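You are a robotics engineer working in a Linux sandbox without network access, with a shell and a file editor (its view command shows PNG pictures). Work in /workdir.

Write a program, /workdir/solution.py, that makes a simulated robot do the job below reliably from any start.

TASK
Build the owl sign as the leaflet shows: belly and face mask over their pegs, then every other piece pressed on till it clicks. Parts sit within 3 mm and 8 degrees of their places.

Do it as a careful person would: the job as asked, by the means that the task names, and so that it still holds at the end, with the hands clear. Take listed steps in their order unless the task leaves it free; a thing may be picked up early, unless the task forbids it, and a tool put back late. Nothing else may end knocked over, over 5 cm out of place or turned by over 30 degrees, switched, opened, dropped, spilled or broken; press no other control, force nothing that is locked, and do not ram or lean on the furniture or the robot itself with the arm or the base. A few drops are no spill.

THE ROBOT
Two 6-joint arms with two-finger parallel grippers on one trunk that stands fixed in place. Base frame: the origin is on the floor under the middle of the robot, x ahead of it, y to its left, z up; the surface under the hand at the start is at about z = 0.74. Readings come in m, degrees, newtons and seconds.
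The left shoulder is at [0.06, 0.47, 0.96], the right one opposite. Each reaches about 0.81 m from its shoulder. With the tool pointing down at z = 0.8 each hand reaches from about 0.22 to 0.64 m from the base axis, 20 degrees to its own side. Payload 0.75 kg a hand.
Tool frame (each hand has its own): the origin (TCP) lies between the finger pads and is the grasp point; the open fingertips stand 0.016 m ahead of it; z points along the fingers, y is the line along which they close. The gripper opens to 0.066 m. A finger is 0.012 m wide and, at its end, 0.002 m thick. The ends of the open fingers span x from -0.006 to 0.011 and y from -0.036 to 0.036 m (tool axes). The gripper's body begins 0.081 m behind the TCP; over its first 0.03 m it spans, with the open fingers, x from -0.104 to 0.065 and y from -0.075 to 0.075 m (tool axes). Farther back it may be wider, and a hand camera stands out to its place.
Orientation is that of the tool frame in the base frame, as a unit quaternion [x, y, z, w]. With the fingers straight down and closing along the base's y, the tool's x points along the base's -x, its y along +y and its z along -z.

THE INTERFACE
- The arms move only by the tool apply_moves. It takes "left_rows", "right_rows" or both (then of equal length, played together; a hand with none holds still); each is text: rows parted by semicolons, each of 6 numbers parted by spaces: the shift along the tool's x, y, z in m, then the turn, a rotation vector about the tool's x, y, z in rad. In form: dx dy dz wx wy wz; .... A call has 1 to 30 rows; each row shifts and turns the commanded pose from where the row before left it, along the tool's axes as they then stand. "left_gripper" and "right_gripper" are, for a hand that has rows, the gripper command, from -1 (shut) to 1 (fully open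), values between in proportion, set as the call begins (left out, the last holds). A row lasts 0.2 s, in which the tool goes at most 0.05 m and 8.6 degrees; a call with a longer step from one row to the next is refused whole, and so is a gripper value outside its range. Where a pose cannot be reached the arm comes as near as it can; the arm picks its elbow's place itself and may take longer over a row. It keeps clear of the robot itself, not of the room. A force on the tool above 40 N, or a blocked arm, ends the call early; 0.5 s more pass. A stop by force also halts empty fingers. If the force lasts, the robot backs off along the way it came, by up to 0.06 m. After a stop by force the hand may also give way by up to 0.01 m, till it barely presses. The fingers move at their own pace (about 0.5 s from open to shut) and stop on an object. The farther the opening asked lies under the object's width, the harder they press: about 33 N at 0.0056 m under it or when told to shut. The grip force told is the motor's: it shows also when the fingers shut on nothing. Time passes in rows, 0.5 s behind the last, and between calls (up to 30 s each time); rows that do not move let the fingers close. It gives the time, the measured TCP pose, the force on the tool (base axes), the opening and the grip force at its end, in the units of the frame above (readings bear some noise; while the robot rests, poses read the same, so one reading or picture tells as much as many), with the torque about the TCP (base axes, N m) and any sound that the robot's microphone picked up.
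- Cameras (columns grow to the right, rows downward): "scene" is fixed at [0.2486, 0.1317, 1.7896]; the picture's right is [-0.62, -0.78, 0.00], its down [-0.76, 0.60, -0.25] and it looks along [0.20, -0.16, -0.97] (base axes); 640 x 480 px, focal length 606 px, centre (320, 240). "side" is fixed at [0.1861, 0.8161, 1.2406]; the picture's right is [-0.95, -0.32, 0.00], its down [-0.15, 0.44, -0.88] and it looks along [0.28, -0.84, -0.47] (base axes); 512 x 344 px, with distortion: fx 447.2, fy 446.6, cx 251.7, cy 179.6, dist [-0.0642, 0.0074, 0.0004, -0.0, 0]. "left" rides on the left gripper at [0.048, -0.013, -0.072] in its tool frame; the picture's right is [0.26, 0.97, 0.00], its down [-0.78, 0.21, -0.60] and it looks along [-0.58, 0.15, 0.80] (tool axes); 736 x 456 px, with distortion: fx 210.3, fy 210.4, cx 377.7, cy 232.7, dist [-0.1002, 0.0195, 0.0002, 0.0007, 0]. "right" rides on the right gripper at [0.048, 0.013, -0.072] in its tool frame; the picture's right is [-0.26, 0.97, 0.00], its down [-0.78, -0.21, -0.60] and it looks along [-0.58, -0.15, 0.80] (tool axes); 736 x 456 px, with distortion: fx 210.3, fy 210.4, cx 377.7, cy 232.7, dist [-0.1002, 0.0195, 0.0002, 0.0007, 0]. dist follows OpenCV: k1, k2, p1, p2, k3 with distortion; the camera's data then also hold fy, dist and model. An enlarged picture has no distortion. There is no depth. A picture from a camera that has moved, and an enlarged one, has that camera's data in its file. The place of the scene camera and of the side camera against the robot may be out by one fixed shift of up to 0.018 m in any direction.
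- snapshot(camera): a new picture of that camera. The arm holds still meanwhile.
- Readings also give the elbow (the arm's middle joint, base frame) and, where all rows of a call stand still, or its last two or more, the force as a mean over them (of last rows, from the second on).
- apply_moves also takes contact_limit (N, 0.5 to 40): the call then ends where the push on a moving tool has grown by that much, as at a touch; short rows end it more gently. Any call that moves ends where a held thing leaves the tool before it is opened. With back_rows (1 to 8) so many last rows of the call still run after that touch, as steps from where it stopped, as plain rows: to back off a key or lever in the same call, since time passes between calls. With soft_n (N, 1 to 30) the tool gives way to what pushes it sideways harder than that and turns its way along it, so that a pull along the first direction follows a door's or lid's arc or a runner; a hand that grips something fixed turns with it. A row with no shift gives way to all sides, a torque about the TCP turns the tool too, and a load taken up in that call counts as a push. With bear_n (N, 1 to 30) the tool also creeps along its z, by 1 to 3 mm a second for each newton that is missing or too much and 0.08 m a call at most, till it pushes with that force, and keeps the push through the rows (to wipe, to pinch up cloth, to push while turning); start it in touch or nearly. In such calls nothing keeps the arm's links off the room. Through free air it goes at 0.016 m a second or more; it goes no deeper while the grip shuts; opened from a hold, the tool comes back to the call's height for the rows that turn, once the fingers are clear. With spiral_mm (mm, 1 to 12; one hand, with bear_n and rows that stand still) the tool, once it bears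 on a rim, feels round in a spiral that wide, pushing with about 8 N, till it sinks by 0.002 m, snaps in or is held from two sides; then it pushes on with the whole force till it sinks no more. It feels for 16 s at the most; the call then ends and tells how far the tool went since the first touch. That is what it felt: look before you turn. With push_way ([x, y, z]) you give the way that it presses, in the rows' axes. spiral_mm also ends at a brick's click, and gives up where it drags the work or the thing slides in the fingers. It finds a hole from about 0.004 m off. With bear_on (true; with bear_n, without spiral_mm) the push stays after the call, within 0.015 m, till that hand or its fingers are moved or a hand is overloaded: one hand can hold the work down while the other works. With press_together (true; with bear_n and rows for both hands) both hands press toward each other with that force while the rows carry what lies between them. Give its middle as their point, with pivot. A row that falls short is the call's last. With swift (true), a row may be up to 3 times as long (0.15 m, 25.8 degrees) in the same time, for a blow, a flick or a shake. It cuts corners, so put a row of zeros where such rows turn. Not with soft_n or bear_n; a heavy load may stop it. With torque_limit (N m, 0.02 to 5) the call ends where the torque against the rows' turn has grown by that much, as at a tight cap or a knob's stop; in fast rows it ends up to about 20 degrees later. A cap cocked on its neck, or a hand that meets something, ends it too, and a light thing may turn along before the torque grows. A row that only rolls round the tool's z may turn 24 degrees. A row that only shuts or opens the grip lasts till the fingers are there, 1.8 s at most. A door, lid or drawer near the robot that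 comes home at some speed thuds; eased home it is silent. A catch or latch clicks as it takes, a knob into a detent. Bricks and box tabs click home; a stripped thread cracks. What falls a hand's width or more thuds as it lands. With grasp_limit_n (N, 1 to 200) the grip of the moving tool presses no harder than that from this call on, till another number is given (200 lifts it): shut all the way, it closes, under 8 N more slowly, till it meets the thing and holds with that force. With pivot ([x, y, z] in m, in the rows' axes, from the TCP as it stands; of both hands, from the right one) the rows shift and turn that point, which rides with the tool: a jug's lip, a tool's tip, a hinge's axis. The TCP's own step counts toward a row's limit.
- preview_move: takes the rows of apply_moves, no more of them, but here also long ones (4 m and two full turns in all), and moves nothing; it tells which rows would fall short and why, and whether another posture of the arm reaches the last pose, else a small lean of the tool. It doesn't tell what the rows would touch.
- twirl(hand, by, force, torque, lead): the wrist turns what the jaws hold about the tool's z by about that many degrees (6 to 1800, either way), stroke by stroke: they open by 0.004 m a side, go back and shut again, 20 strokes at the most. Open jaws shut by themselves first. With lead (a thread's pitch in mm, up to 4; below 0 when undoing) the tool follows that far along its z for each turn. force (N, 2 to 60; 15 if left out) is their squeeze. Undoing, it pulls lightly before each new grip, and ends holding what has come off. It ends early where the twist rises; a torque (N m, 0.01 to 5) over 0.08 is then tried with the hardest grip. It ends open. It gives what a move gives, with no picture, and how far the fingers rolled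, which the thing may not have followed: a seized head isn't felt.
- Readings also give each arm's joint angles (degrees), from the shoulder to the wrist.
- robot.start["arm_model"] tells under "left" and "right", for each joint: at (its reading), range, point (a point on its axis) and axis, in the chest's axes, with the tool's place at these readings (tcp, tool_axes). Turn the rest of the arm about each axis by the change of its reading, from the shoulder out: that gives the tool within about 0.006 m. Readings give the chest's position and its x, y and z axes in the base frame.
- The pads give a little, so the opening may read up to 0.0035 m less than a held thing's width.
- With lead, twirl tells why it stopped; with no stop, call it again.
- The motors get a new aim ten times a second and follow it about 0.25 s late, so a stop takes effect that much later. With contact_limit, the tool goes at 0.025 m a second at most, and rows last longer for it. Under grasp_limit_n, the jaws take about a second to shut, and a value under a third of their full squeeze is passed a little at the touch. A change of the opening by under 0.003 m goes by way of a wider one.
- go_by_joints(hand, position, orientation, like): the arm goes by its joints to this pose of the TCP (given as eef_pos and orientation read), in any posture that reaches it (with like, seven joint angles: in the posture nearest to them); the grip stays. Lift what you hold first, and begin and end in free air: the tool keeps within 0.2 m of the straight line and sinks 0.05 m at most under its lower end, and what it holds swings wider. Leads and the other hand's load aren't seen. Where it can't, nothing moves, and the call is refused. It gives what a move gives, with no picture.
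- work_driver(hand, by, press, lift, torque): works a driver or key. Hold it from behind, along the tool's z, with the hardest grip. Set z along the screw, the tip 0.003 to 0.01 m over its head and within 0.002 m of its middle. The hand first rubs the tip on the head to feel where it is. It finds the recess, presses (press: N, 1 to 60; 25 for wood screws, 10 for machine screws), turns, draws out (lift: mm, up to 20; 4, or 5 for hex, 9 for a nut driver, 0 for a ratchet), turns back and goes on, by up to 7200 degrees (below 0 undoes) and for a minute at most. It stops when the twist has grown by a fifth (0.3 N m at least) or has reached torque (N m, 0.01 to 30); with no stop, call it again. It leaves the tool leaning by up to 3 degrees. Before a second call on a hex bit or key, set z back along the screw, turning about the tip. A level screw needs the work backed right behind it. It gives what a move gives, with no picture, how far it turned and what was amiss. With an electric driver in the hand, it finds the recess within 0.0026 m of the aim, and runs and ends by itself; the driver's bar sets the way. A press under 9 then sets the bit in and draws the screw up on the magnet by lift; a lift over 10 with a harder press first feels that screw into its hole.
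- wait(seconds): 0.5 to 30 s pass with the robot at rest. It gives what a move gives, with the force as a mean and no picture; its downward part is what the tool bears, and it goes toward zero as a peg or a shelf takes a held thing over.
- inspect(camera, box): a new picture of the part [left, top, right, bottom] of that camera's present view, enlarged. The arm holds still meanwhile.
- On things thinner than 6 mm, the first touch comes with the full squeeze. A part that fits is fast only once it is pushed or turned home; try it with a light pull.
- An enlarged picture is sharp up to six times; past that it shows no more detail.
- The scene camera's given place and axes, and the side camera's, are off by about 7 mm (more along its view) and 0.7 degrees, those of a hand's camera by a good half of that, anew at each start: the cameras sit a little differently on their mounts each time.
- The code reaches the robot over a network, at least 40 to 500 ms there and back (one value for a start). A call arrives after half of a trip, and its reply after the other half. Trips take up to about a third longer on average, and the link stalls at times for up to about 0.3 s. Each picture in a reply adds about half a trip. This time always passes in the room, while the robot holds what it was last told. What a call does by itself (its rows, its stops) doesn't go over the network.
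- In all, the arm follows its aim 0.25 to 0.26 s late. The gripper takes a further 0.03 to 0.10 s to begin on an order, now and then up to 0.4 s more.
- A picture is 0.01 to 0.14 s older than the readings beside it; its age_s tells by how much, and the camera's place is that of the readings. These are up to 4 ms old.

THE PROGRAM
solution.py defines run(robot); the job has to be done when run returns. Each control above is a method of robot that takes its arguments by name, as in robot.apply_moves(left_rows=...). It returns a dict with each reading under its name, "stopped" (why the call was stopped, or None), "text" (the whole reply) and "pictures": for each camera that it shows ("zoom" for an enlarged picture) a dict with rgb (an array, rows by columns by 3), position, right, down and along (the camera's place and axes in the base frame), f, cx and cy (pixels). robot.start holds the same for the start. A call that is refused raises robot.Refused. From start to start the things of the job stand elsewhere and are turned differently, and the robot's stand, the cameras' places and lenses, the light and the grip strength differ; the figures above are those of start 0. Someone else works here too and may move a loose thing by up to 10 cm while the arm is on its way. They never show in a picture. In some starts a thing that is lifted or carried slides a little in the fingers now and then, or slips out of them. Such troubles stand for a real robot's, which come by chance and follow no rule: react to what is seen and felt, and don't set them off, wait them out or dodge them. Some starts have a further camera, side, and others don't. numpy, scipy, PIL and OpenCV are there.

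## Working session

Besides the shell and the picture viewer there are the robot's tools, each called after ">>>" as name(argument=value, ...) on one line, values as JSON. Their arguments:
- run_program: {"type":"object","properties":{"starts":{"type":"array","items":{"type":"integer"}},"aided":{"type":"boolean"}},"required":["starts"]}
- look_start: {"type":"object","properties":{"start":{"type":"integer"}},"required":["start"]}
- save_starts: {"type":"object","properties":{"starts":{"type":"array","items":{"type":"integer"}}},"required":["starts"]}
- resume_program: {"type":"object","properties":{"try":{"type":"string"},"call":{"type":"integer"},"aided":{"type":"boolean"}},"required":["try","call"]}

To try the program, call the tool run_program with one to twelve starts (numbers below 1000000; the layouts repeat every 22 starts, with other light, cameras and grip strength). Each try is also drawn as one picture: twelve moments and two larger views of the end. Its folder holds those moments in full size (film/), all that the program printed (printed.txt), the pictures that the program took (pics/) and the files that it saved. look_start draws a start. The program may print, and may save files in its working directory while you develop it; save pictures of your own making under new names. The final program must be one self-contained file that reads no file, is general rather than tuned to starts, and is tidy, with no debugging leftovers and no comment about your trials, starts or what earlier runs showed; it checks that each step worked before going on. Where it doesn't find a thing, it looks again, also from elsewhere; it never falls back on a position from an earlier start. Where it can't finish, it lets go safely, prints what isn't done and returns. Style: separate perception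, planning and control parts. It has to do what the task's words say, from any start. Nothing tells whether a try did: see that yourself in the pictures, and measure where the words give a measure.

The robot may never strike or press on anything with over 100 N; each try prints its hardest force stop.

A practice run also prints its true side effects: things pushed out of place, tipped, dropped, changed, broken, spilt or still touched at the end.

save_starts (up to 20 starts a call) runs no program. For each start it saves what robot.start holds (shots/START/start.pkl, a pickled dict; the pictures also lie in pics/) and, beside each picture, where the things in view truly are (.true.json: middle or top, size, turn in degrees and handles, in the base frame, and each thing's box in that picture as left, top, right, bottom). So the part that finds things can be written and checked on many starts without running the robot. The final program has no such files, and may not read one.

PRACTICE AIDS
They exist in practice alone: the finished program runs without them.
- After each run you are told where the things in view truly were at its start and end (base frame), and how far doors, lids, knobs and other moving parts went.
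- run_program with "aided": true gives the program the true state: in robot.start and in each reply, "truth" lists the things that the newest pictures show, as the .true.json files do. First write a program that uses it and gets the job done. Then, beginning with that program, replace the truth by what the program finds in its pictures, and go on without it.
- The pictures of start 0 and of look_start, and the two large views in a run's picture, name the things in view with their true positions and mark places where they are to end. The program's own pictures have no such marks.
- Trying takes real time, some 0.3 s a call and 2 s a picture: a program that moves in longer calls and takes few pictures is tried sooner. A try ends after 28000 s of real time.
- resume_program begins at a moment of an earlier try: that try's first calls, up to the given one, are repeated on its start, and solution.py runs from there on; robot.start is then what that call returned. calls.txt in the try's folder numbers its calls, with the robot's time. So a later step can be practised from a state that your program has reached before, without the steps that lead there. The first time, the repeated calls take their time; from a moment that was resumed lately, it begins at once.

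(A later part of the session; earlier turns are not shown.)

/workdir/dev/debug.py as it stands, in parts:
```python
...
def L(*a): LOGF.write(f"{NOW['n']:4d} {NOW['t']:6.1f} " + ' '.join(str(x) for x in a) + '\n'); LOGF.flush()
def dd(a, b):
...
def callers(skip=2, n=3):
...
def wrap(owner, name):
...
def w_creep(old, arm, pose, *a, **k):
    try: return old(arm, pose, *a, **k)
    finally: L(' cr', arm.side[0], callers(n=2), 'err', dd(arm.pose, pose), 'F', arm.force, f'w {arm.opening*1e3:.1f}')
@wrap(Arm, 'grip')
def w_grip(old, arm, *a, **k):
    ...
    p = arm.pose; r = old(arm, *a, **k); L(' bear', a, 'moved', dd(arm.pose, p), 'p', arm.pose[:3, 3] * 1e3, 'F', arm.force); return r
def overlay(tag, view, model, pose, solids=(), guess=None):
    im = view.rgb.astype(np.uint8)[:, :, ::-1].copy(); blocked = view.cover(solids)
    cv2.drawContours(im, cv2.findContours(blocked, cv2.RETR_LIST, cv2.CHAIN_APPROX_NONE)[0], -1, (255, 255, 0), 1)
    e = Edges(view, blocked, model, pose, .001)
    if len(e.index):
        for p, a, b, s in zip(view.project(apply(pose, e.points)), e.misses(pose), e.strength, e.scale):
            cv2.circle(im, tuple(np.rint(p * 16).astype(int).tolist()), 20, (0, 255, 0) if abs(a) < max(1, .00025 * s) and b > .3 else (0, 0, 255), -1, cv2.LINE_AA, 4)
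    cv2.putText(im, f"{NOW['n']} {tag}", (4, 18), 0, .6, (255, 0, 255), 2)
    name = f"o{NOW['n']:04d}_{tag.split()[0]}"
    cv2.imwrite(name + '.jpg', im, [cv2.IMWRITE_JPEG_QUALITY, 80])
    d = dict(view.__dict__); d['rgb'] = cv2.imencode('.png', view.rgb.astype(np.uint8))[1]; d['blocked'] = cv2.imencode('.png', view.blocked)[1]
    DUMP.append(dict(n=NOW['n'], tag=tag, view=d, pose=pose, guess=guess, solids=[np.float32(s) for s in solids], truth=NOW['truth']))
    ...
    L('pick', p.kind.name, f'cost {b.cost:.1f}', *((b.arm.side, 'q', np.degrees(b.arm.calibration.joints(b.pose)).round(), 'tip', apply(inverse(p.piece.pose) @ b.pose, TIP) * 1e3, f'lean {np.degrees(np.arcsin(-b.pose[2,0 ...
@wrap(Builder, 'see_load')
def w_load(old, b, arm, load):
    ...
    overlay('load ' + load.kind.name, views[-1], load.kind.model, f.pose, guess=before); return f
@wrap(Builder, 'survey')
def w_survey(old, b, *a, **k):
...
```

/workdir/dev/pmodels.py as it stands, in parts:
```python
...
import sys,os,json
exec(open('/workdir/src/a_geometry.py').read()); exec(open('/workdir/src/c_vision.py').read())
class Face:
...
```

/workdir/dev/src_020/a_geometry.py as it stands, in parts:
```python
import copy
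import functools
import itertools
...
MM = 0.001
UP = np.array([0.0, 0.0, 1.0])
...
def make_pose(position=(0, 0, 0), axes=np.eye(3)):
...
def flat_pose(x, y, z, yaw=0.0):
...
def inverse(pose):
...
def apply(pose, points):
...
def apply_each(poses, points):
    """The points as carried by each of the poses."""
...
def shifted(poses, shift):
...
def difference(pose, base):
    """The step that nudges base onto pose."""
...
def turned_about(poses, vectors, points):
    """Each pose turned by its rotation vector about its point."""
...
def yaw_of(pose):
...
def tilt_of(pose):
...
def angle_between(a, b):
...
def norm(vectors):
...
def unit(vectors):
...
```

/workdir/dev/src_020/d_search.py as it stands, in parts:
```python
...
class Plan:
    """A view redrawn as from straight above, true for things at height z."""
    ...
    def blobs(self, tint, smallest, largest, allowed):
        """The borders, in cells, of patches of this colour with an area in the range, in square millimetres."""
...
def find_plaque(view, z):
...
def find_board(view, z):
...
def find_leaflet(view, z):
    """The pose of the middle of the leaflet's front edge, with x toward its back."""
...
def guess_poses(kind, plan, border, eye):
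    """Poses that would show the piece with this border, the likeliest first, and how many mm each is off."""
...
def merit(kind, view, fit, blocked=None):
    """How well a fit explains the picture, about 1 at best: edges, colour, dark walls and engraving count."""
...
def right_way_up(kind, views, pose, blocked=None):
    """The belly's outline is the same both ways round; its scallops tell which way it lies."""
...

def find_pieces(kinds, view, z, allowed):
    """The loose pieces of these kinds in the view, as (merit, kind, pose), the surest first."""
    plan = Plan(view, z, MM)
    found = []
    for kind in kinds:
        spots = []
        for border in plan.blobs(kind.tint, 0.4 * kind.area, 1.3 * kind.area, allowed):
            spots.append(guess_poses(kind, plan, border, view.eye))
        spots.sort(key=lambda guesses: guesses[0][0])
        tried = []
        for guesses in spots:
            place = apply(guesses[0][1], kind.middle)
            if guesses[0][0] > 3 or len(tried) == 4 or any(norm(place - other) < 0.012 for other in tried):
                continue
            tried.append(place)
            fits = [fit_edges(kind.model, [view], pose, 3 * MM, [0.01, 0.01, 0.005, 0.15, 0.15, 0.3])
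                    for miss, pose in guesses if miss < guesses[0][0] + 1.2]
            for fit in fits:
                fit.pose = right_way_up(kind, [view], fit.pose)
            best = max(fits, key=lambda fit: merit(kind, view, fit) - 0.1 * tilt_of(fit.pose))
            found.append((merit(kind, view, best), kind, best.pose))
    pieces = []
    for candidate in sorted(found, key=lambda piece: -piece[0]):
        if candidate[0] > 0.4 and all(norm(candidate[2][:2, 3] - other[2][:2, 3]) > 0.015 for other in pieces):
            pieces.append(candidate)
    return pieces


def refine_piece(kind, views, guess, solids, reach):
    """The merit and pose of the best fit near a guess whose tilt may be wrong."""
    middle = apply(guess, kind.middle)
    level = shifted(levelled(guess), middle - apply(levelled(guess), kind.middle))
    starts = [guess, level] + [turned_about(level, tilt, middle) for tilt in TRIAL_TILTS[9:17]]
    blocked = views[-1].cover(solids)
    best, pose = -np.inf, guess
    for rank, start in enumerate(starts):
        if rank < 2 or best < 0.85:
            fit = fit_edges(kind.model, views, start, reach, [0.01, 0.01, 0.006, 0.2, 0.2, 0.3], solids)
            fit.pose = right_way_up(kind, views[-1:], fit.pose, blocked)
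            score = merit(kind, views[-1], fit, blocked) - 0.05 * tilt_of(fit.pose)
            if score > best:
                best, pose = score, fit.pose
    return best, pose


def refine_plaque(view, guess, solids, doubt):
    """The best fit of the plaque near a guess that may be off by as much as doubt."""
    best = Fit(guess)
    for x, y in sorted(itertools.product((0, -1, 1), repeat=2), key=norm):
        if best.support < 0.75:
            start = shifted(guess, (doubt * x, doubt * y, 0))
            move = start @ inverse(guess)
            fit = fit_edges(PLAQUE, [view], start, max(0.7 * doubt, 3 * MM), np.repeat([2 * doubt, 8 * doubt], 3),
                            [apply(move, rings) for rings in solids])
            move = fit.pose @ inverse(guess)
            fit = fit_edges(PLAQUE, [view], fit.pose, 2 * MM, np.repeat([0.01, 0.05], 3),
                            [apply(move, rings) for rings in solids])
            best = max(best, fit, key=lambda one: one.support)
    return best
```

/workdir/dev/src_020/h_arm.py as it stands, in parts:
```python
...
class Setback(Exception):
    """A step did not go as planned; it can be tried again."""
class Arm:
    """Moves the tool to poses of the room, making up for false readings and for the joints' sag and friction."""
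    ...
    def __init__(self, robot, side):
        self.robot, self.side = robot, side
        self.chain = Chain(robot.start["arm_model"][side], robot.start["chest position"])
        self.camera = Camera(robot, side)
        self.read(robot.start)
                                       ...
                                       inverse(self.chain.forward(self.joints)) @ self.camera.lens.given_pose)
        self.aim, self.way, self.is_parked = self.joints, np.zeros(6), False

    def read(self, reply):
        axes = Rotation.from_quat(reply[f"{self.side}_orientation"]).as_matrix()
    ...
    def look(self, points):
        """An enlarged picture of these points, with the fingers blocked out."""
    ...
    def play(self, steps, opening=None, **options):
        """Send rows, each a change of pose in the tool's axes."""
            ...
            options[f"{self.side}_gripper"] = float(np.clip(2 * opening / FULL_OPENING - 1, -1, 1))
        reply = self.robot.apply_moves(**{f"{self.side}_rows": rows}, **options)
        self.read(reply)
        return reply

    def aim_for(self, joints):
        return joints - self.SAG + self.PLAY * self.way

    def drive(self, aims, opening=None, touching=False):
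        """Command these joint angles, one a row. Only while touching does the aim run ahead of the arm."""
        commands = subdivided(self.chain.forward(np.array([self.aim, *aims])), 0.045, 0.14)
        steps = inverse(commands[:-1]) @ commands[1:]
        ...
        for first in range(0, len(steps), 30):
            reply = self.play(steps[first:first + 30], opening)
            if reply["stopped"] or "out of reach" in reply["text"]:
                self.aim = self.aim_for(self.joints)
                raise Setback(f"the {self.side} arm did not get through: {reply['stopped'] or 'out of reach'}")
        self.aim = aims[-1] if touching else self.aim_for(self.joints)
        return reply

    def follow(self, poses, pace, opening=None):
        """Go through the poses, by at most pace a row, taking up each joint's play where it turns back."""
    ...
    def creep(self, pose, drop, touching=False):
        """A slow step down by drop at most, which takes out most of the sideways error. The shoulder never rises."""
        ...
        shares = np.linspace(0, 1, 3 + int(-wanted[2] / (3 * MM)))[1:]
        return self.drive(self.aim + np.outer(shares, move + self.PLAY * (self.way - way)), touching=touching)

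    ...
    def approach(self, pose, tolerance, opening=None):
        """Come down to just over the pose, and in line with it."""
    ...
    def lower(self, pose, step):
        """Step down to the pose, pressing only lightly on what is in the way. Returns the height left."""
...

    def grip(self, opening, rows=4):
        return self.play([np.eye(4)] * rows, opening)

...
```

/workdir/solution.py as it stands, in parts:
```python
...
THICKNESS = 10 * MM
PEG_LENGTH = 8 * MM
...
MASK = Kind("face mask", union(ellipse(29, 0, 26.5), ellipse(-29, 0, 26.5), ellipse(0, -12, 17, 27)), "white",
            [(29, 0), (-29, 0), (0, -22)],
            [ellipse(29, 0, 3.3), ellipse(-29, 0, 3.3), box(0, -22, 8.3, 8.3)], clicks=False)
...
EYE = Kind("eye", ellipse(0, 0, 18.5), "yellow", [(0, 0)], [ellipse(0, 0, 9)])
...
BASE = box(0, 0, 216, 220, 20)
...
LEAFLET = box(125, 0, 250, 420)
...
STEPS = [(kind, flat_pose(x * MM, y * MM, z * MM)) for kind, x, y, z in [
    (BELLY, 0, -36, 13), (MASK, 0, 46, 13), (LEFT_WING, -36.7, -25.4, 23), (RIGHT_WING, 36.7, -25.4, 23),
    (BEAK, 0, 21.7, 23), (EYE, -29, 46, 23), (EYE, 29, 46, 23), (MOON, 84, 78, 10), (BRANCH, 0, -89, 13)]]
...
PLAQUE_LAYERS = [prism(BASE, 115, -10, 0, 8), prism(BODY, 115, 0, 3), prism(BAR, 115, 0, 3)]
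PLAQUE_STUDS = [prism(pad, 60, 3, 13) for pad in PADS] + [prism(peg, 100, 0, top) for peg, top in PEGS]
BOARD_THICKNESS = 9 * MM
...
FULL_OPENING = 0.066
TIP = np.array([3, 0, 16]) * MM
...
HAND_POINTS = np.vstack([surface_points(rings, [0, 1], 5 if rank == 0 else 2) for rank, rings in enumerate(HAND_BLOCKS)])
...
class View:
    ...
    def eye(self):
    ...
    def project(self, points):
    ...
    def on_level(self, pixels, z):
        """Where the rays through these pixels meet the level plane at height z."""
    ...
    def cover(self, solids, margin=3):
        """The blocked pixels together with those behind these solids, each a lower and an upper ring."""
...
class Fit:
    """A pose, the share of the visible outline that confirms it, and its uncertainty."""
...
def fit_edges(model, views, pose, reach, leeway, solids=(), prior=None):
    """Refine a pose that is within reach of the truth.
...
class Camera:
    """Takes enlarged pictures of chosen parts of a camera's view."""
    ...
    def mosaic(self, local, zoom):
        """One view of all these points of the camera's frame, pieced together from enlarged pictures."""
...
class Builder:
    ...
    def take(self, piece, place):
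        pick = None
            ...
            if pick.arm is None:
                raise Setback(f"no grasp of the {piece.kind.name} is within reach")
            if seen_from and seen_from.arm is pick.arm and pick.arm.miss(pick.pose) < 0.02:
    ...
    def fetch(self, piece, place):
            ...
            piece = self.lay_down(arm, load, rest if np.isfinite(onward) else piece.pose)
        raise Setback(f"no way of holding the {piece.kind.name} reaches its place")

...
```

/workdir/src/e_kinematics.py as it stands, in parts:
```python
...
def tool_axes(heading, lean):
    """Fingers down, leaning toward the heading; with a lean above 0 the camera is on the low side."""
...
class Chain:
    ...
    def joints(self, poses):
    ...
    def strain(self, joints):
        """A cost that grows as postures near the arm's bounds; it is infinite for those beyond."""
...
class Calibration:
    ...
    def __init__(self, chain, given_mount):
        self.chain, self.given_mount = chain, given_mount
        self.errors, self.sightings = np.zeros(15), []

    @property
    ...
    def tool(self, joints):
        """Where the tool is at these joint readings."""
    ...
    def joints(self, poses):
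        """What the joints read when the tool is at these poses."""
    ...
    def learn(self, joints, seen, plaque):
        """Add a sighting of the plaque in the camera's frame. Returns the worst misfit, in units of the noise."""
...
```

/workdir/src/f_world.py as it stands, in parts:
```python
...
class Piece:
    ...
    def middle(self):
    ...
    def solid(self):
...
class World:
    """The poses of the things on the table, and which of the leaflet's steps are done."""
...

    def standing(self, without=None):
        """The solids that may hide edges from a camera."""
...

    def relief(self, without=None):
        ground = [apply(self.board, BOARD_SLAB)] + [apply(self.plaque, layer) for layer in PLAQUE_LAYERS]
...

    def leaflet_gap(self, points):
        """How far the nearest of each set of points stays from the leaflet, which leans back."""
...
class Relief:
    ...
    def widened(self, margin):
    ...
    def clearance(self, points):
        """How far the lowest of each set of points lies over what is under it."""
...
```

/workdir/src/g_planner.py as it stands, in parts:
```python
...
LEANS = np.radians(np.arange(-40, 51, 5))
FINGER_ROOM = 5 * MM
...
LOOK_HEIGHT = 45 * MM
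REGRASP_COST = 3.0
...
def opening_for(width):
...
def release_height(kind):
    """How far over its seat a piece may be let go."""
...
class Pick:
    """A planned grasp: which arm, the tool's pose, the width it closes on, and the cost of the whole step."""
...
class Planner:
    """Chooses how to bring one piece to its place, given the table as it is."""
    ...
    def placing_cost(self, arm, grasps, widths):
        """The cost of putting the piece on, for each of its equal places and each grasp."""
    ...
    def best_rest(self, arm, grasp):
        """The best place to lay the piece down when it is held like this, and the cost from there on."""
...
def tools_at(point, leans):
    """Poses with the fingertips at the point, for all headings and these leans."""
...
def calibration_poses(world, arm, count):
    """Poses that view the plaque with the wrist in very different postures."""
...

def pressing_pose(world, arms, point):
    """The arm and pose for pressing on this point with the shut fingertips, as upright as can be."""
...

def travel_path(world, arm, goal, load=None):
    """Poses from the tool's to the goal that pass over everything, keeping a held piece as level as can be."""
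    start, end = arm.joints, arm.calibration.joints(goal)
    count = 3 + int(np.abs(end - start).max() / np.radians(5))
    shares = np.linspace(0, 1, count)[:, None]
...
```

```bash
cd /workdir && python3 - <<'E'
p='src/a_geometry.py'; s=open(p).read()
s=s.replace("import copy\n","import contextlib\nimport copy\n")
open(p,'w').write(s)

p='src/d_search.py'; s=open(p).read()
a=s.index("def find_pieces"); b=s.index("def refine_piece")
s=s[:a]+'''def find_pieces(kinds, view, z, allowed):
    """One piece for each of these kinds, as far as the view shows them, as (merit, kind, pose), the surest first."""
    plan = Plan(view, z, MM)
    found = []
    for kind in set(kinds):
        spots = [guess_poses(kind, plan, border, view.eye)
                 for border in plan.blobs(kind.tint, 0.4 * kind.area, 1.3 * kind.area, allowed)]
        tried = []
        for guesses in sorted(spots, key=lambda guesses: guesses[0][0]):
            place = apply(guesses[0][1], kind.middle)
            if guesses[0][0] > 3 or len(tried) == 4 or any(norm(place - other) < 0.012 for other in tried):
                continue
            tried.append(place)
            fits = [fit_edges(kind.model, [view], pose, 3 * MM, [0.01, 0.01, 0.005, 0.15, 0.15, 0.3])
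                    for miss, pose in guesses if miss < guesses[0][0] + 1.2]
            for fit in fits:
                fit.pose = right_way_up(kind, [view], fit.pose)
            best = max(fits, key=lambda fit: merit(kind, view, fit) - 0.1 * tilt_of(fit.pose))
            found.append((merit(kind, view, best), kind, best.pose))
    pieces, wanted = [], list(kinds)
    for score, kind, pose in sorted(found, key=lambda piece: -piece[0]):
        if score > 0.4 and kind in wanted and all(norm(pose[:2, 3] - other[:2, 3]) > 0.015 for _, _, other in pieces):
            wanted.remove(kind)
            pieces.append((score, kind, pose))
    return pieces


'''+s[b:]
s=s.replace('''def refine_plaque(''','''def refine_load(kind, view, guess, tool):
    """The best fit of a held piece, which may have turned or sagged between the fingers."""
    best, tip = Fit(guess), apply(tool, TIP)
    for spin, sag in sorted(itertools.product(np.arange(-4, 5) * 0.17, (0, -0.25, 0.25)), key=norm):
        if best.support < 0.7:
            start = turned_about(guess, spin * guess[:3, 2] + sag * tool[:3, 1], tip)
            fit = fit_edges(kind.model, [view], start, 4 * MM, [0.004, 0.004, 0.003, 0.1, 0.1, 0.2])
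            best = max(best, fit, key=lambda one: one.support)
    return best


def refine_plaque(''')
open(p,'w').write(s)

p='src/f_world.py'; s=open(p).read()
s=s.replace('''    def leaflet_gap(self''','''    def may_hold_piece(self, point, on_plaque, other_than=None):
        """Whether a patch of colour at this point may be a loose piece that is not yet known."""
        known = [apply(self.plaque @ place, kind.middle) for kind, place in self.done]
        known += [piece.middle for piece in self.loose if piece is not other_than]
        return ((on_plaque or BASE(apply(inverse(self.plaque), point)[:2] / MM) > 0)
                and LEAFLET(apply(inverse(self.leaflet), point)[:2] / MM) > 0
                and all(norm((point - middle)[:2]) > 0.013 for middle in known))

    def note(self, kind, pose, eye):
        """Add a piece seen from afar, moved along the line of sight till it lies on what is under it."""
        sight = apply(pose, kind.middle) - eye
        gap = self.relief().clearance(apply(pose, 0.8 * (kind.ring - kind.middle) + kind.middle - THICKNESS * UP))
        self.loose.append(Piece(kind, shifted(pose, -gap * sight / sight[2])))

    def offset(self, piece, place):
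        """How far the piece is to the side of its place, and how far its highest point is over it."""
        ring = apply(inverse(self.plaque @ place) @ piece.pose, piece.kind.ring)
        aside = norm(ring.mean(0)[:2]) if piece.kind is EYE else norm((ring - piece.kind.ring)[:, :2]).max()
        return aside, ring[:, 2].max()

    def leaflet_gap(self''')
open(p,'w').write(s)

p='src/g_planner.py'; s=open(p).read()
a=s.index("def pressing_pose"); b=s.index("def travel_path")
s=s[:a]+'''def upright_pose(world, arms, point):
    """The arm and pose that have the fingertips at this point, as upright as can be."""
    relief = world.relief().widened(8 * MM)
    poses = tools_at(point, LEANS)
    hand = apply_each(poses, HAND_POINTS)
    room = np.minimum(relief.clearance(hand), world.leaflet_gap(hand) - 0.01)
    cost = np.where(room > 5 * MM, (angle_between(poses[:, :3, 2], -UP) / 0.35) ** 2, 1000)
    costs = [cost + np.maximum(arm.strain(poses), arm.strain(shifted(poses, LOOK_HEIGHT * UP))) + arm.is_parked
             for arm in arms]
    arm, index = np.unravel_index(np.argmin(costs), np.shape(costs))
    return (arms[arm], poses[index]) if np.min(costs) < 1000 else (None, None)


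'''+s[b:]
s=s.replace('''def travel_path(world, arm, goal, load=None):''','''def travel_path(world, arm, goal):''')
s=s.replace('''    start, end = arm.joints, arm.calibration.joints(goal)
''','''    start, end, load = arm.joints, arm.calibration.joints(goal), arm.load
''')
open(p,'w').write(s)

p='src/h_arm.py'; s=open(p).read()
s=s.replace('''        self.aim, self.way, self.is_parked = self.joints, np.zeros(6), False
''','''        self.aim, self.way, self.is_parked = self.joints, np.zeros(6), False
        self.load, self.clicks = None, 0
''')
s=s.replace('''        reply = self.robot.apply_moves(**{f"{self.side}_rows": rows}, **options)
        self.read(reply)
        return reply
''','''        try:
            reply = self.robot.apply_moves(**{f"{self.side}_rows": rows}, **options)
        except self.robot.Refused as refusal:
            raise Setback(f"a move of the {self.side} arm was refused: {refusal}")
        self.read(reply)
        self.clicks += any(line.startswith("heard") and "snap" in line for line in reply["text"].splitlines())
        if reply["stopped"] or "out of reach" in reply["text"]:
            self.aim = self.joints
            raise Setback(f"the {self.side} arm did not get through: {reply['stopped'] or 'out of reach'}")
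''')
s=s.replace('''            reply = self.play(steps[first:first + 30], opening)
            if reply["stopped"] or "out of reach" in reply["text"]:
                self.aim = self.aim_for(self.joints)
                raise Setback(f"the {self.side} arm did not get through: {reply['stopped'] or 'out of reach'}")
        self.aim = aims[-1] if touching else self.aim_for(self.joints)
        return reply
''','''            self.play(steps[first:first + 30], opening)
        self.aim = aims[-1] if touching else self.aim_for(self.joints)
''')
s=s.replace("        return self.drive(self.aim + np.outer(shares","        self.drive(self.aim + np.outer(shares")
a=s.index("    def grip(self")
s=s[:a]+'''    def relax(self):
        """Take off whatever push the arm has built up, leaving it where it is."""
        self.way = np.zeros(6)
        self.drive(self.aim + np.outer((0.5, 1), self.aim_for(self.joints) - self.aim))

    def press(self, force):
        """Bear down ever harder till something clicks or the force is reached, then ease off."""
        clicks = self.clicks
        for _ in range(16):
            self.creep(shifted(self.pose, -0.01 * UP), 3 * MM, touching=True)
            if self.clicks > clicks or self.force[2] > force:
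                break
        self.relax()

    def rise(self, height):
        self.follow([shifted(self.pose, height * UP)], 6 * MM)

    def open(self, opening):
        self.play([np.eye(4)] * 3, opening, grasp_limit_n=200)

    def close(self):
        """Shut gently, so that the piece can settle between the fingers, and then firmly."""
        self.play([np.eye(4)] * 6, 0.0, grasp_limit_n=6)
        self.play([np.eye(4)] * 3, 0.0, grasp_limit_n=200)
'''
open(p,'w').write(s)
E
cat > src/i_task.py <<'E'


# ----------------------------------------------------------------------------
# Control: going places and looking at things
# ----------------------------------------------------------------------------

PLAQUE_TOP = 0.759
COMPASS = np.array([(1, 0, 0), (0, 1, 0), (-1, 0, 0), (0, -1, 0)], float)


class Scout:
    """Takes the arms and their cameras about, and keeps what is known of the table up to date."""

    def __init__(self, robot):
        self.arms = [Arm(robot, side) for side in ("left", "right")]
        self.scene = Camera(robot, "scene")
        self.scene_pose = None
        self.world = None

    def park(self, arm):
        if not arm.is_parked:
            goal = make_pose((0.25, np.copysign(0.53, arm.chain.shoulder[1]), 1.02), tool_axes(0.0, 0.0))
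            arm.follow(travel_path(self.world, arm, goal) if self.world else [goal], 0.04, FULL_OPENING)
            arm.is_parked = True

    def travel(self, arm, goal, opening=None):
        if arm is None:
            raise Setback("no arm reaches there")
        for other in self.arms:
            if other is not arm:
                self.park(other)
        arm.follow(travel_path(self.world, arm, goal), 0.02 if arm.load else 0.03, opening)

    def overview(self):
        """The scene camera's view of the table with the arms out of the way; the plaque is found in it."""
        for arm in self.arms:
            self.park(arm)
        corners = np.array([(x, y, PLAQUE_TOP) for x in (0.2, 0.8) for y in (-0.52, 0.52)])
        view = self.scene.mosaic(apply(inverse(self.scene.lens.given_pose), corners), 2.2)
        if self.world:
            view.pose = self.scene_pose
            fit = refine_plaque(view, self.world.plaque, self.world.mounted(), 2 * MM)
            if fit.support < 0.6:
                fit = find_plaque(view, PLAQUE_TOP)
        else:
            fit = find_plaque(view, PLAQUE_TOP)
        if fit.support < 0.4:
            raise Setback("the plaque is not to be seen")
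        level = flat_pose(*view.on_level(view.project(fit.pose[:3, 3]), PLAQUE_TOP), yaw_of(fit.pose))
        if self.world:
            self.world.plaque = level if tilt_of(fit.pose) < 0.03 else fit.pose
        else:
            self.scene_pose = view.pose = level @ inverse(fit.pose) @ view.pose
            board = find_board(view, PLAQUE_TOP - THICKNESS)
            self.world = World(level, board, find_leaflet(view, board[2, 3] - BOARD_THICKNESS))
        return view

    def note_pieces(self, kinds, view, on_plaque):
        z = PLAQUE_TOP + (10 if on_plaque else -3) * MM
        for _, kind, pose in find_pieces(kinds, view, z, lambda point: self.world.may_hold_piece(point, on_plaque)):
            self.world.note(kind, pose, view.eye)

    def survey(self):
        """Find the plaque and the pieces that are not on it yet."""
        view = self.overview()
        self.world.loose = []
        for on_plaque in (False, True):
            self.note_pieces(self.world.missing(), view, on_plaque)

    def search(self, kind):
        """Look over the table with the hand cameras till a piece of this kind is seen."""
        for x, y in ((0.5, 0.05), (0.3, 0.12), (0.55, 0.3), (0.32, 0.4), (0.3, -0.12), (0.55, -0.3), (0.32, -0.4)):
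            point = np.array([x, y, self.world.table])
            arm, pose = upright_pose(self.world, self.arms, point + 0.13 * UP)
            self.travel(arm, pose, FULL_OPENING)
            self.note_pieces([kind], arm.look(point + 0.2 * COMPASS), True)
            if any(piece.kind is kind for piece in self.world.loose):
                return
        raise Setback(f"the {kind.name} is nowhere to be seen")

    def locate(self, kind, place):
        """The loose piece of this kind that is nearest to the place."""
        self.survey()
        if not any(piece.kind is kind for piece in self.world.loose):
            self.search(kind)
        return min((piece for piece in self.world.loose if piece.kind is kind),
                   key=lambda piece: norm(piece.middle - (self.world.plaque @ place)[:3, 3]))

    def see_plaque(self, arm, doubt):
        """The plaque's pose by the hand's camera, which looks farther afield if the plaque has been moved."""
        world = self.world
        carried = [arm.load.kind.solid(arm.pose @ arm.load.pose)] if arm.load else []
        for is_lost in (False, True):
            view = arm.look(apply(world.plaque, PLAQUE_LAYERS[0][1] * (2.2 if is_lost else 1.1)))
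            view.blocked = view.cover(carried, margin=6)
            guess = find_plaque(view, PLAQUE_TOP).pose if is_lost else world.plaque
            fit = refine_plaque(view, guess, world.mounted(guess), doubt)
            if fit.support > 0.6 and fit.count > 80:
                return fit.pose
        raise Setback("the plaque is not where it was")

    def calibrate(self, arm):
        """Learn the arm's errors from views of the plaque, which has to lie still meanwhile."""
        arm.calibration.forget()
        plaque, misfit = self.world.plaque, 0.0
        for rank, pose in enumerate(calibration_poses(self.world, arm, 5)):
            self.travel(arm, pose)
            seen = self.see_plaque(arm, (12 if rank == 0 else 7) * MM)
            misfit = arm.calibration.learn(arm.joints, inverse(arm.pose @ arm.mount) @ seen, plaque)
        self.overview()
        if misfit > 6 or norm(difference(self.world.plaque, plaque)[:2]) > 2 * MM:
            arm.calibration.forget()
            raise Setback("the views of the plaque disagree")

    def see_piece(self, arm, piece):
        """Correct the piece's pose by the hand's camera, which looks farther afield if the piece is not there."""
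        kind, solids = piece.kind, self.world.standing(piece)
        view = arm.look(piece.middle + (kind.radius + 0.015) * COMPASS)
        score, pose = refine_piece(kind, [view], piece.pose, solids, 5 * MM)
        if score < 0.75:
            view = arm.look(piece.middle + (kind.radius + 0.05) * COMPASS)
            for _, _, guess in find_pieces([kind], view, piece.middle[2],
                                           lambda point: self.world.may_hold_piece(point, True, piece)):
                score, pose = max((score, pose), refine_piece(kind, [view], guess, solids, 3 * MM),
                                  key=lambda option: option[0])
        if score < 0.55:
            raise Setback(f"the {kind.name} is not where it was")
        piece.pose = pose

    def see_load(self, arm):
        """Correct the pose of the piece in the hand."""
        kind = arm.load.kind
        if arm.opening < 6 * MM:
            raise Setback(f"the {kind.name} is not in the hand")
        around = kind.middle + (kind.ring - kind.middle) * (1 + 0.008 / kind.radius)
        view = arm.look(apply(arm.pose @ arm.load.pose, around))
        fit = refine_load(kind, view, arm.pose @ arm.load.pose, arm.pose)
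        if fit.support < 0.45:
            raise Setback(f"the {kind.name} sits oddly in the hand")
        arm.load.pose = inverse(arm.pose) @ fit.pose


# ----------------------------------------------------------------------------
# The job
# ----------------------------------------------------------------------------

ATTEMPTS = 6
PRESS_FORCE = 22.0


class Builder(Scout):
    """Works through the leaflet's steps."""

    def __init__(self, robot):
        super().__init__(robot)
        self.way_back = None

    @property
    def clicks(self):
        return sum(arm.clicks for arm in self.arms)

    def size_up(self, piece, place):
        """Plan a grasp from a close look at the piece, taken from over that grasp."""
        pick = Planner(self.world, self.arms, piece, place).pick()
        for _ in range(4):
            arm, pose = (pick.arm, pick.pose) if pick.arm else upright_pose(self.world, self.arms, piece.middle)
            self.travel(arm, arm and shifted(pose, LOOK_HEIGHT * UP), FULL_OPENING)
            self.see_piece(arm, piece)
            pick = Planner(self.world, self.arms, piece, place).pick(Pick(0, arm, pose))
            if pick.arm is None:
                raise Setback(f"no grasp of the {piece.kind.name} is within reach")
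            if pick.arm is arm and arm.miss(pick.pose) < 0.02:
                return pick
        raise Setback(f"the views of the {piece.kind.name} disagree")

    def take(self, piece, pick):
        arm, closing = pick.arm, pick.pose[:3, 1]
        back = unit(UP - closing[2] * closing)
        failures = self.world.failed_grasps[piece.kind]
        failures.append(inverse(piece.pose) @ pick.pose)
        arm.approach(shifted(pick.pose, 10 * MM * back), 1.5 * MM, opening_for(pick.width))
        arm.lower(shifted(pick.pose, 5 * MM * back), 7 * MM)
        if arm.lower(pick.pose, 4 * MM) > 3.5 * MM:
            raise Setback(f"the fingers do not get down beside the {piece.kind.name}")
        arm.close()
        self.world.loose.remove(piece)
        arm.load, self.way_back = Piece(piece.kind, inverse(arm.pose) @ piece.pose), arm.pose
        arm.rise(30 * MM)
        self.see_load(arm)
        failures.pop()

    def lay_down(self, arm, pose):
        """Bring the tool to this pose, where the load lies on something, and let go."""
        self.travel(arm, shifted(pose, 0.02 * UP))
        arm.follow([shifted(pose, 7 * MM * UP)], 5 * MM)
        arm.lower(pose, 4 * MM)
        return self.let_go(arm, 2 * FINGER_ROOM)

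    def let_go(self, arm, room):
        piece = Piece(arm.load.kind, arm.pose @ arm.load.pose)
        self.world.loose.append(piece)
        arm.load = None
        arm.relax()
        arm.open(arm.opening + room)
        arm.rise(LOOK_HEIGHT)
        return piece

    def placing(self, arm, place):
        """The planner for the held piece, and what each of its equal places costs with the grip as it is."""
        planner = Planner(self.world, self.arms, Piece(arm.load.kind, arm.pose @ arm.load.pose), place)
        return planner, planner.placing_cost(arm, inverse(arm.load.pose)[None], arm.opening)[:, 0]

    def fetch(self, piece, place):
        """Get the piece into a hand in such a way that it can be put in its place. Returns that arm."""
        for _ in range(5):
            pick = self.size_up(piece, place)
            self.take(piece, pick)
            arm, grasp = pick.arm, inverse(pick.arm.load.pose)
            planner, costs = self.placing(arm, place)
            if costs.min() < 2 * REGRASP_COST:
                return arm
            onward, rest = planner.best_rest(arm, grasp)
            if costs.min() < onward + REGRASP_COST:
                return arm
            piece = self.lay_down(arm, rest @ grasp if np.isfinite(onward) else self.way_back)
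        raise Setback(f"no way of holding the {piece.kind.name} reaches its place")

    def hover(self, arm, place):
        """Hold the load just over its pegs. Returns the tool's pose at which it would be seated."""
        pegs = PEG_LENGTH + THICKNESS * (arm.load.kind is MASK)
        for _ in range(4):
            planner, costs = self.placing(arm, place)
            if not np.isfinite(costs.min()):
                raise Setback(f"the {arm.load.kind.name} cannot be put on as it is held")
            seat = lambda: self.world.plaque @ planner.places[np.argmin(costs)] @ inverse(arm.load.pose)
            self.travel(arm, shifted(seat(), (pegs + 0.025) * UP))
            self.see_load(arm)
            self.world.plaque = self.see_plaque(arm, 4 * MM)
            if arm.miss(seat()) < 0.015:
                arm.approach(shifted(seat(), (pegs + MM) * UP), MM)
                return seat()
        raise Setback("the hand does not get over the pegs")

    def put_on(self, arm, place):
        """Lower the load over its pegs, press it if it is to click, and let go. Returns the piece."""
        kind = arm.load.kind
        for _ in range(4):
            if arm.lower(shifted(self.hover(arm, place), release_height(kind) * UP), 2.5 * MM) < 2.5 * MM:
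                if kind.clicks:
                    with contextlib.suppress(Setback):
                        arm.press(PRESS_FORCE)
                return self.let_go(arm, 5 * MM)
            arm.relax()
            arm.rise(0.025)
        raise Setback(f"the {kind.name} does not go over its pegs")

    def offset(self, arm, piece, place):
        self.world.plaque = self.see_plaque(arm, 4 * MM)
        self.see_piece(arm, piece)
        return self.world.offset(piece, place)

    def seat(self, piece, place, arm=None):
        """Whether the piece is all the way on. If it is only partly down its pegs, the fingertips press on it."""
        kind, clicks = piece.kind, self.clicks
        if arm is None:
            arm, pose = upright_pose(self.world, self.arms, piece.middle)
            self.travel(arm, arm and shifted(pose, LOOK_HEIGHT * UP), FULL_OPENING)
        for socket in kind.sockets:
            aside, height = self.offset(arm, piece, place)
            if aside > 4 * MM or (height < 2 * MM and not kind.clicks):
                return aside <= 4 * MM
            point = apply(piece.pose, (0.6 * socket + 0.4 * kind.middle) * (1, 1, 0))
            arm, pose = upright_pose(self.world, self.arms, point)
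            self.travel(arm, arm and shifted(pose, 0.025 * UP), 0.0)
            arm.approach(shifted(pose, 5 * MM * UP), 1.5 * MM)
            arm.press(PRESS_FORCE if kind.clicks else 8.0)
            arm.rise(LOOK_HEIGHT)
            arm.open(FULL_OPENING)
            if self.clicks > clicks:
                return True
        aside, height = self.offset(arm, piece, place)
        return aside < 2.5 * MM and height < (1 if kind.clicks else 2) * MM

    def mount(self, kind, place):
        """One attempt at one of the leaflet's steps."""
        piece = self.locate(kind, place)
        if self.world.offset(piece, place)[0] < 8 * MM and self.seat(piece, place):
            return
        arm, clicks = self.fetch(piece, place), self.clicks
        piece = self.put_on(arm, place)
        if self.clicks == clicks and not self.seat(piece, place, arm):
            raise Setback(f"the {kind.name} is not seated")

    def recover(self):
        """Put back what a hand still holds, and get the hands off the table."""
        for arm in self.arms:
            if arm.is_parked:
                continue
            with contextlib.suppress(Setback):
                arm.relax()
                if arm.load and arm.opening > 6 * MM:
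                    arm.rise(0.02)
                    self.lay_down(arm, self.way_back)
            with contextlib.suppress(Setback):
                if arm.load and arm.opening > 6 * MM:
                    arm.lower(shifted(arm.pose, -0.08 * UP), 4 * MM)
                    self.let_go(arm, 2 * FINGER_ROOM)
                arm.load = None
                arm.open(arm.opening + 5 * MM)
                arm.rise(0.03)

    def persist(self, action, *arguments):
        """Try something till it works. Returns whether it did."""
        for _ in range(ATTEMPTS):
            try:
                action(*arguments)
                return True
            except Setback as setback:
                print(f"Setback: {setback}.")
                self.recover()
        return False

    def build(self):
        """Returns the steps that are not done."""
        if not (self.persist(self.overview) and all(self.persist(self.calibrate, arm) for arm in self.arms)):
            return STEPS
        for number, step in enumerate(STEPS):
            if not self.persist(self.mount, *step):
                return STEPS[number:]
            self.world.done.append(step)
        return []


def run(robot):
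    builder = Builder(robot)
    left_over = builder.build()
    for arm in builder.arms:
        builder.persist(builder.park, arm)
    print("Not done: " + ", ".join(kind.name for kind, _ in left_over) + "." if left_over else "The owl sign is built.")
E
python3 - <<'E'
p='/workdir/src/f_world.py'; s=open(p).read()
a=s.index("    def standing"); b=s.index("    def relief")
s=s[:a]+'''    def missing(self):
        """The kinds of the pieces that are neither on the plaque nor known to lie somewhere."""
        kinds = [kind for kind, _ in STEPS[len(self.done):]]
        for piece in self.loose:
            kinds.remove(piece.kind)
        return kinds

    def mounted(self, plaque=None):
        """The solids that stand on the plaque, were it at this pose."""
        plaque = self.plaque if plaque is None else plaque
        return [apply(plaque, stud) for stud in PLAQUE_STUDS] + [kind.solid(plaque @ place) for kind, place in self.done]

    def standing(self, without=None):
        """The solids that may hide edges from a camera."""
        return self.mounted() + [piece.solid() for piece in self.loose if piece is not without]

'''+s[b:]
open(p,'w').write(s)
p='/workdir/src/e_kinematics.py'; s=open(p).read()
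s=s.replace("""        self.errors, self.sightings = np.zeros(15), []
""","""        self.forget()

    def forget(self):
        self.errors, self.sightings = np.zeros(15), []
""")
open(p,'w').write(s)
p='/workdir/dev/debug.py'; s=open(p).read()
a=s.index("@wrap(Arm, 'grip')"); b=s.index("def overlay")
s=s[:a]+'''@wrap(Arm, 'close')
def w_close(old, arm):
    p = arm.pose
    try: return old(arm)
    finally: L(' close', arm.side[0], 'moved', dd(arm.pose, p), 'F', arm.force, f'w {arm.opening*1e3:.1f}')
@wrap(Arm, 'open')
def w_open(old, arm, *a):
    p = arm.pose
    try: return old(arm, *a)
    finally: L(' open', arm.side[0], 'moved', dd(arm.pose, p), 'F', arm.force, f'w {arm.opening*1e3:.1f}')
@wrap(Arm, 'relax')
def w_relax(old, arm):
    p = arm.pose
    try: return old(arm)
    finally: L(' relax', arm.side[0], 'moved', dd(arm.pose, p), 'F', arm.force)
@wrap(Arm, 'lower')
def w_lower(old, arm, *a):
    r = old(arm, *a); L('lower', callers(n=1), f'left {r*1e3:.1f}'); return r
@wrap(World, 'offset')
def w_offset(old, w, piece, place):
    r = old(w, piece, place)
    if r[0] < .02: L('offset', piece.kind.name, np.array(r) * 1e3, dd(inverse(w.plaque) @ piece.pose, place))
    return r
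@wrap(Builder, 'mount')
def w_mount(old, b, kind, place):
    L('=== STEP', kind.name)
    try: old(b, kind, place); L('=== DONE', kind.name)
    except Setback as e: L('=== SETBACK', kind.name, e); raise
'''+s[b:]
a=s.index("@wrap(Builder, 'see_load')"); b=s.index("@wrap(Builder, 'survey')")
s=s[:a]+'''@wrap(None, 'refine_load')
def w_load(old, kind, view, guess, tool):
    t = time.process_time(); f = old(kind, view, guess, tool)
    L('load', kind.name, f'sup {f.support:.2f} n {f.count} e {f.error:.2f}', 'moved', dd(f.pose, guess), f'tilt {np.degrees(tilt_of(f.pose)):.1f}', 'tip', apply(inverse(f.pose) @ tool, TIP) * 1e3, f'{time.process_time()-t:.1f}s')
    overlay('load ' + kind.name, view, kind.model, f.pose, guess=guess); return f
'''+s[b:]
s=s.replace("@wrap(Builder, 'survey')","@wrap(Scout, 'survey')")
s=s.replace("L(' cr', arm.side[0], callers(n=2), 'err', dd(arm.pose, pose),","L(' cr', arm.side[0], callers(n=2), 'err', dd(arm.pose, pose) if 'press' not in callers() else arm.pose[:3, 3] * 1e3,")
s=s.replace("""    d = dict(view.__dict__); d['rgb'] = cv2.imencode('.png', view.rgb.astype(np.uint8))[1]""","""    d = dict(view.__dict__); d['rgb'] = cv2.imencode('.jpg', view.rgb.astype(np.uint8), [cv2.IMWRITE_JPEG_QUALITY, 97, cv2.IMWRITE_JPEG_SAMPLING_FACTOR, cv2.IMWRITE_JPEG_SAMPLING_FACTOR_444])[1]""")
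open(p,'w').write(s)
E
dev/build.sh dev/debug.py; df -h /workdir | tail -1; du -sh runs; python3 -m pyflakes solution.py 2>/dev/null | head
```

```text
1885 solution.py
/dev/vda        252G  2.2G   79G   3% /
678M	runs
```

>>> run_program(starts=[7,8,2,13], aided=true)

```text
start 7: the program ran to its end; ended at 727 s after 346 calls; force stops 0; side effects: none; picture: runs/021_start7/film.png
truly, at the start (base frame, m): owl plaque middle [0.521, 0.009, 0.764], turned -5.0 degrees; owl belly middle [0.299, 0.039, 0.745], turned 119.0 degrees; owl face mask middle [0.625, 0.323, 0.754], turned -22.0 degrees; owl branch middle [0.495, -0.306, 0.754], turned 84.0 degrees; owl right wing middle [0.282, -0.107, 0.745], turned -166.0 degrees; owl left wing middle [0.441, 0.215, 0.754], turned 11.0 degrees; owl beak middle [0.432, -0.368, 0.745], turned -160.0 degrees; owl eye middle [0.554, -0.191, 0.754], turned 76.0 degrees; owl eye middle [0.366, -0.32, 0.754], turned 167.0 degrees; owl moon middle [0.519, 0.316, 0.754], turned 35.0 degrees; beige work board middle [0.496, 0.01, 0.744], turned -90.0 degrees
truly, at the end (base frame, m): owl plaque middle [0.521, 0.009, 0.764], turned -5.0 degrees; owl belly middle [0.518, -0.027, 0.767], turned -5.0 degrees; owl face mask middle [0.524, 0.049, 0.767], turned -5.0 degrees; owl branch middle [0.495, -0.306, 0.754], turned 84.0 degrees; owl right wing middle [0.555, -0.02, 0.777], turned -5.0 degrees; owl left wing middle [0.483, -0.015, 0.777], turned -5.0 degrees; owl beak middle [0.529, 0.026, 0.78], turned -9.0 degrees; owl eye middle [0.554, -0.191, 0.754], turned 76.0 degrees; owl eye middle [0.366, -0.32, 0.754], turned 167.0 degrees; owl moon middle [0.519, 0.316, 0.754], turned 35.0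 degrees
Setback: the beak is not where it was.
Setback: no grasp of the beak is within reach.
Setback: no grasp of the beak is within reach.
Setback: the beak sits oddly in the hand.
Setback: no grasp of the beak is within reach.
Setback: no grasp of the beak is within reach.
Not done: beak, eye, eye, moon, branch.

start 8: the program ran to its end; ended at 948 s after 513 calls; force stops 0; side effects: none; picture: runs/021_start8/film.png
truly, at the start (base frame, m): owl plaque middle [0.488, 0.025, 0.764], turned -90.0 degrees; owl belly middle [0.352, 0.198, 0.752], turned 4.0 degrees; owl face mask middle [0.633, 0.368, 0.753], turned 80.0 degrees; owl branch middle [0.566, -0.264, 0.754], turned 81.0 degrees; owl right wing middle [0.312, -0.162, 0.745], turned -16.0 degrees; owl left wing middle [0.435, 0.192, 0.754], turned -4.0 degrees; owl beak middle [0.667, 0.118, 0.745], turned 55.0 degrees; owl eye middle [0.382, -0.371, 0.745], turned -88.0 degrees; owl eye middle [0.496, -0.255, 0.754], turned -175.0 degrees; owl moon middle [0.545, 0.402, 0.745], turned 126.0 degrees; beige work board middle [0.493, 0.025, 0.744], turned -90.0 degrees
truly, at the end (base frame, m): owl plaque middle [0.491, 0.027, 0.764], turned -91.0 degrees; owl belly middle [0.455, 0.028, 0.767], turned -90.0 degrees; owl face mask middle [0.53, 0.027, 0.767], turned -91.0 degrees; owl branch middle [0.407, 0.028, 0.767], turned -91.0 degrees; owl right wing middle [0.463, -0.008, 0.777], turned -90.0 degrees; owl left wing middle [0.464, 0.064, 0.777], turned -91.0 degrees; owl beak middle [0.512, 0.027, 0.778], turned -93.0 degrees; owl eye middle [0.536, -0.002, 0.777], turned 137.0 degrees; owl eye middle [0.537, 0.056, 0.777], turned 114.0 degrees; owl moon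 middle [0.568, -0.059, 0.764], turned -93.0 degrees
Setback: the plaque is not where it was.
Setback: the plaque is not where it was.
Setback: the plaque is not where it was.
The owl sign is built.

start 2: the program ran to its end; ended at 1048 s after 549 calls; force stops 0; side effects: none; picture: runs/021_start2/film.png
truly, at the start (base frame, m): owl plaque middle [0.488, 0.025, 0.764], turned -90.0 degrees; owl belly middle [0.382, 0.293, 0.754], turned 98.0 degrees; owl face mask middle [0.619, 0.264, 0.754], turned 174.0 degrees; owl branch middle [0.628, -0.256, 0.754], turned 46.0 degrees; owl right wing middle [0.29, -0.015, 0.745], turned -58.0 degrees; owl left wing middle [0.487, 0.259, 0.754], turned 130.0 degrees; owl beak middle [0.392, -0.209, 0.754], turned 171.0 degrees; owl eye middle [0.312, -0.273, 0.745], turned 177.0 degrees; owl eye middle [0.457, -0.137, 0.754], turned 61.0 degrees; owl moon middle [0.345, 0.19, 0.75], turned 118.0 degrees; beige work board middle [0.493, 0.025, 0.744], turned -90.0 degrees
truly, at the end (base frame, m): owl plaque middle [0.486, 0.024, 0.764], turned -90.0 degrees; owl belly middle [0.45, 0.024, 0.767], turned -90.0 degrees; owl face mask middle [0.526, 0.025, 0.767], turned -90.0 degrees; owl branch middle [0.402, 0.024, 0.767], turned -90.0 degrees; owl right wing middle [0.459, -0.012, 0.777], turned -89.0 degrees; owl left wing middle [0.459, 0.06, 0.777], turned -90.0 degrees; owl beak middle [0.507, 0.025, 0.777], turned -91.0 degrees; owl eye middle [0.532, -0.004, 0.777], turned 20.0 degrees; owl eye middle [0.532, 0.054, 0.777], turned -7.0 degrees; owl moon middle [0.565, -0.061, 0.764], turned -92.0 degrees
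Setback: the plaque is not where it was.
Setback: the plaque is not where it was.
The owl sign is built.

start 13: the program ran to its end; ended at 856 s after 446 calls; force stops 0; side effects: none; picture: runs/021_start13/film.png
truly, at the start (base frame, m): owl plaque middle [0.515, 0.024, 0.764], turned -179.0 degrees; owl belly middle [0.343, 0.172, 0.751], turned 89.0 degrees; owl face mask middle [0.575, 0.228, 0.754], turned 93.0 degrees; owl branch middle [0.618, -0.283, 0.754], turned -174.0 degrees; owl right wing middle [0.453, -0.214, 0.754], turned -91.0 degrees; owl left wing middle [0.52, 0.38, 0.751], turned -35.0 degrees; owl beak middle [0.288, -0.114, 0.745], turned -173.0 degrees; owl eye middle [0.314, 0.009, 0.745], turned 1.0 degrees; owl eye middle [0.54, -0.191, 0.754], turned -163.0 degrees; owl moon middle [0.629, 0.369, 0.753], turned 3.0 degrees; beige work board middle [0.493, 0.025, 0.744], turned -90.0 degrees; owl sign leaflet middle [0.802, 0.068, 0.873], turned -93.0 degrees
truly, at the end (base frame, m): owl plaque middle [0.514, 0.023, 0.764], turned -179.0 degrees; owl belly middle [0.514, 0.059, 0.767], turned -179.0 degrees; owl face mask middle [0.515, -0.017, 0.767], turned -179.0 degrees; owl branch middle [0.513, 0.107, 0.767], turned -179.0 degrees; owl right wing middle [0.478, 0.05, 0.777], turned -179.0 degrees; owl left wing middle [0.55, 0.05, 0.777], turned -179.0 degrees; owl beak middle [0.515, 0.001, 0.777], turned -180.0 degrees; owl eye middle [0.486, -0.023, 0.777], turned -127.0 degrees; owl eye middle [0.544, -0.023, 0.777], turned 107.0 degrees; owl moon middle [0.429, -0.056, 0.764], turned 178.0 degrees
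The owl sign is built.
```

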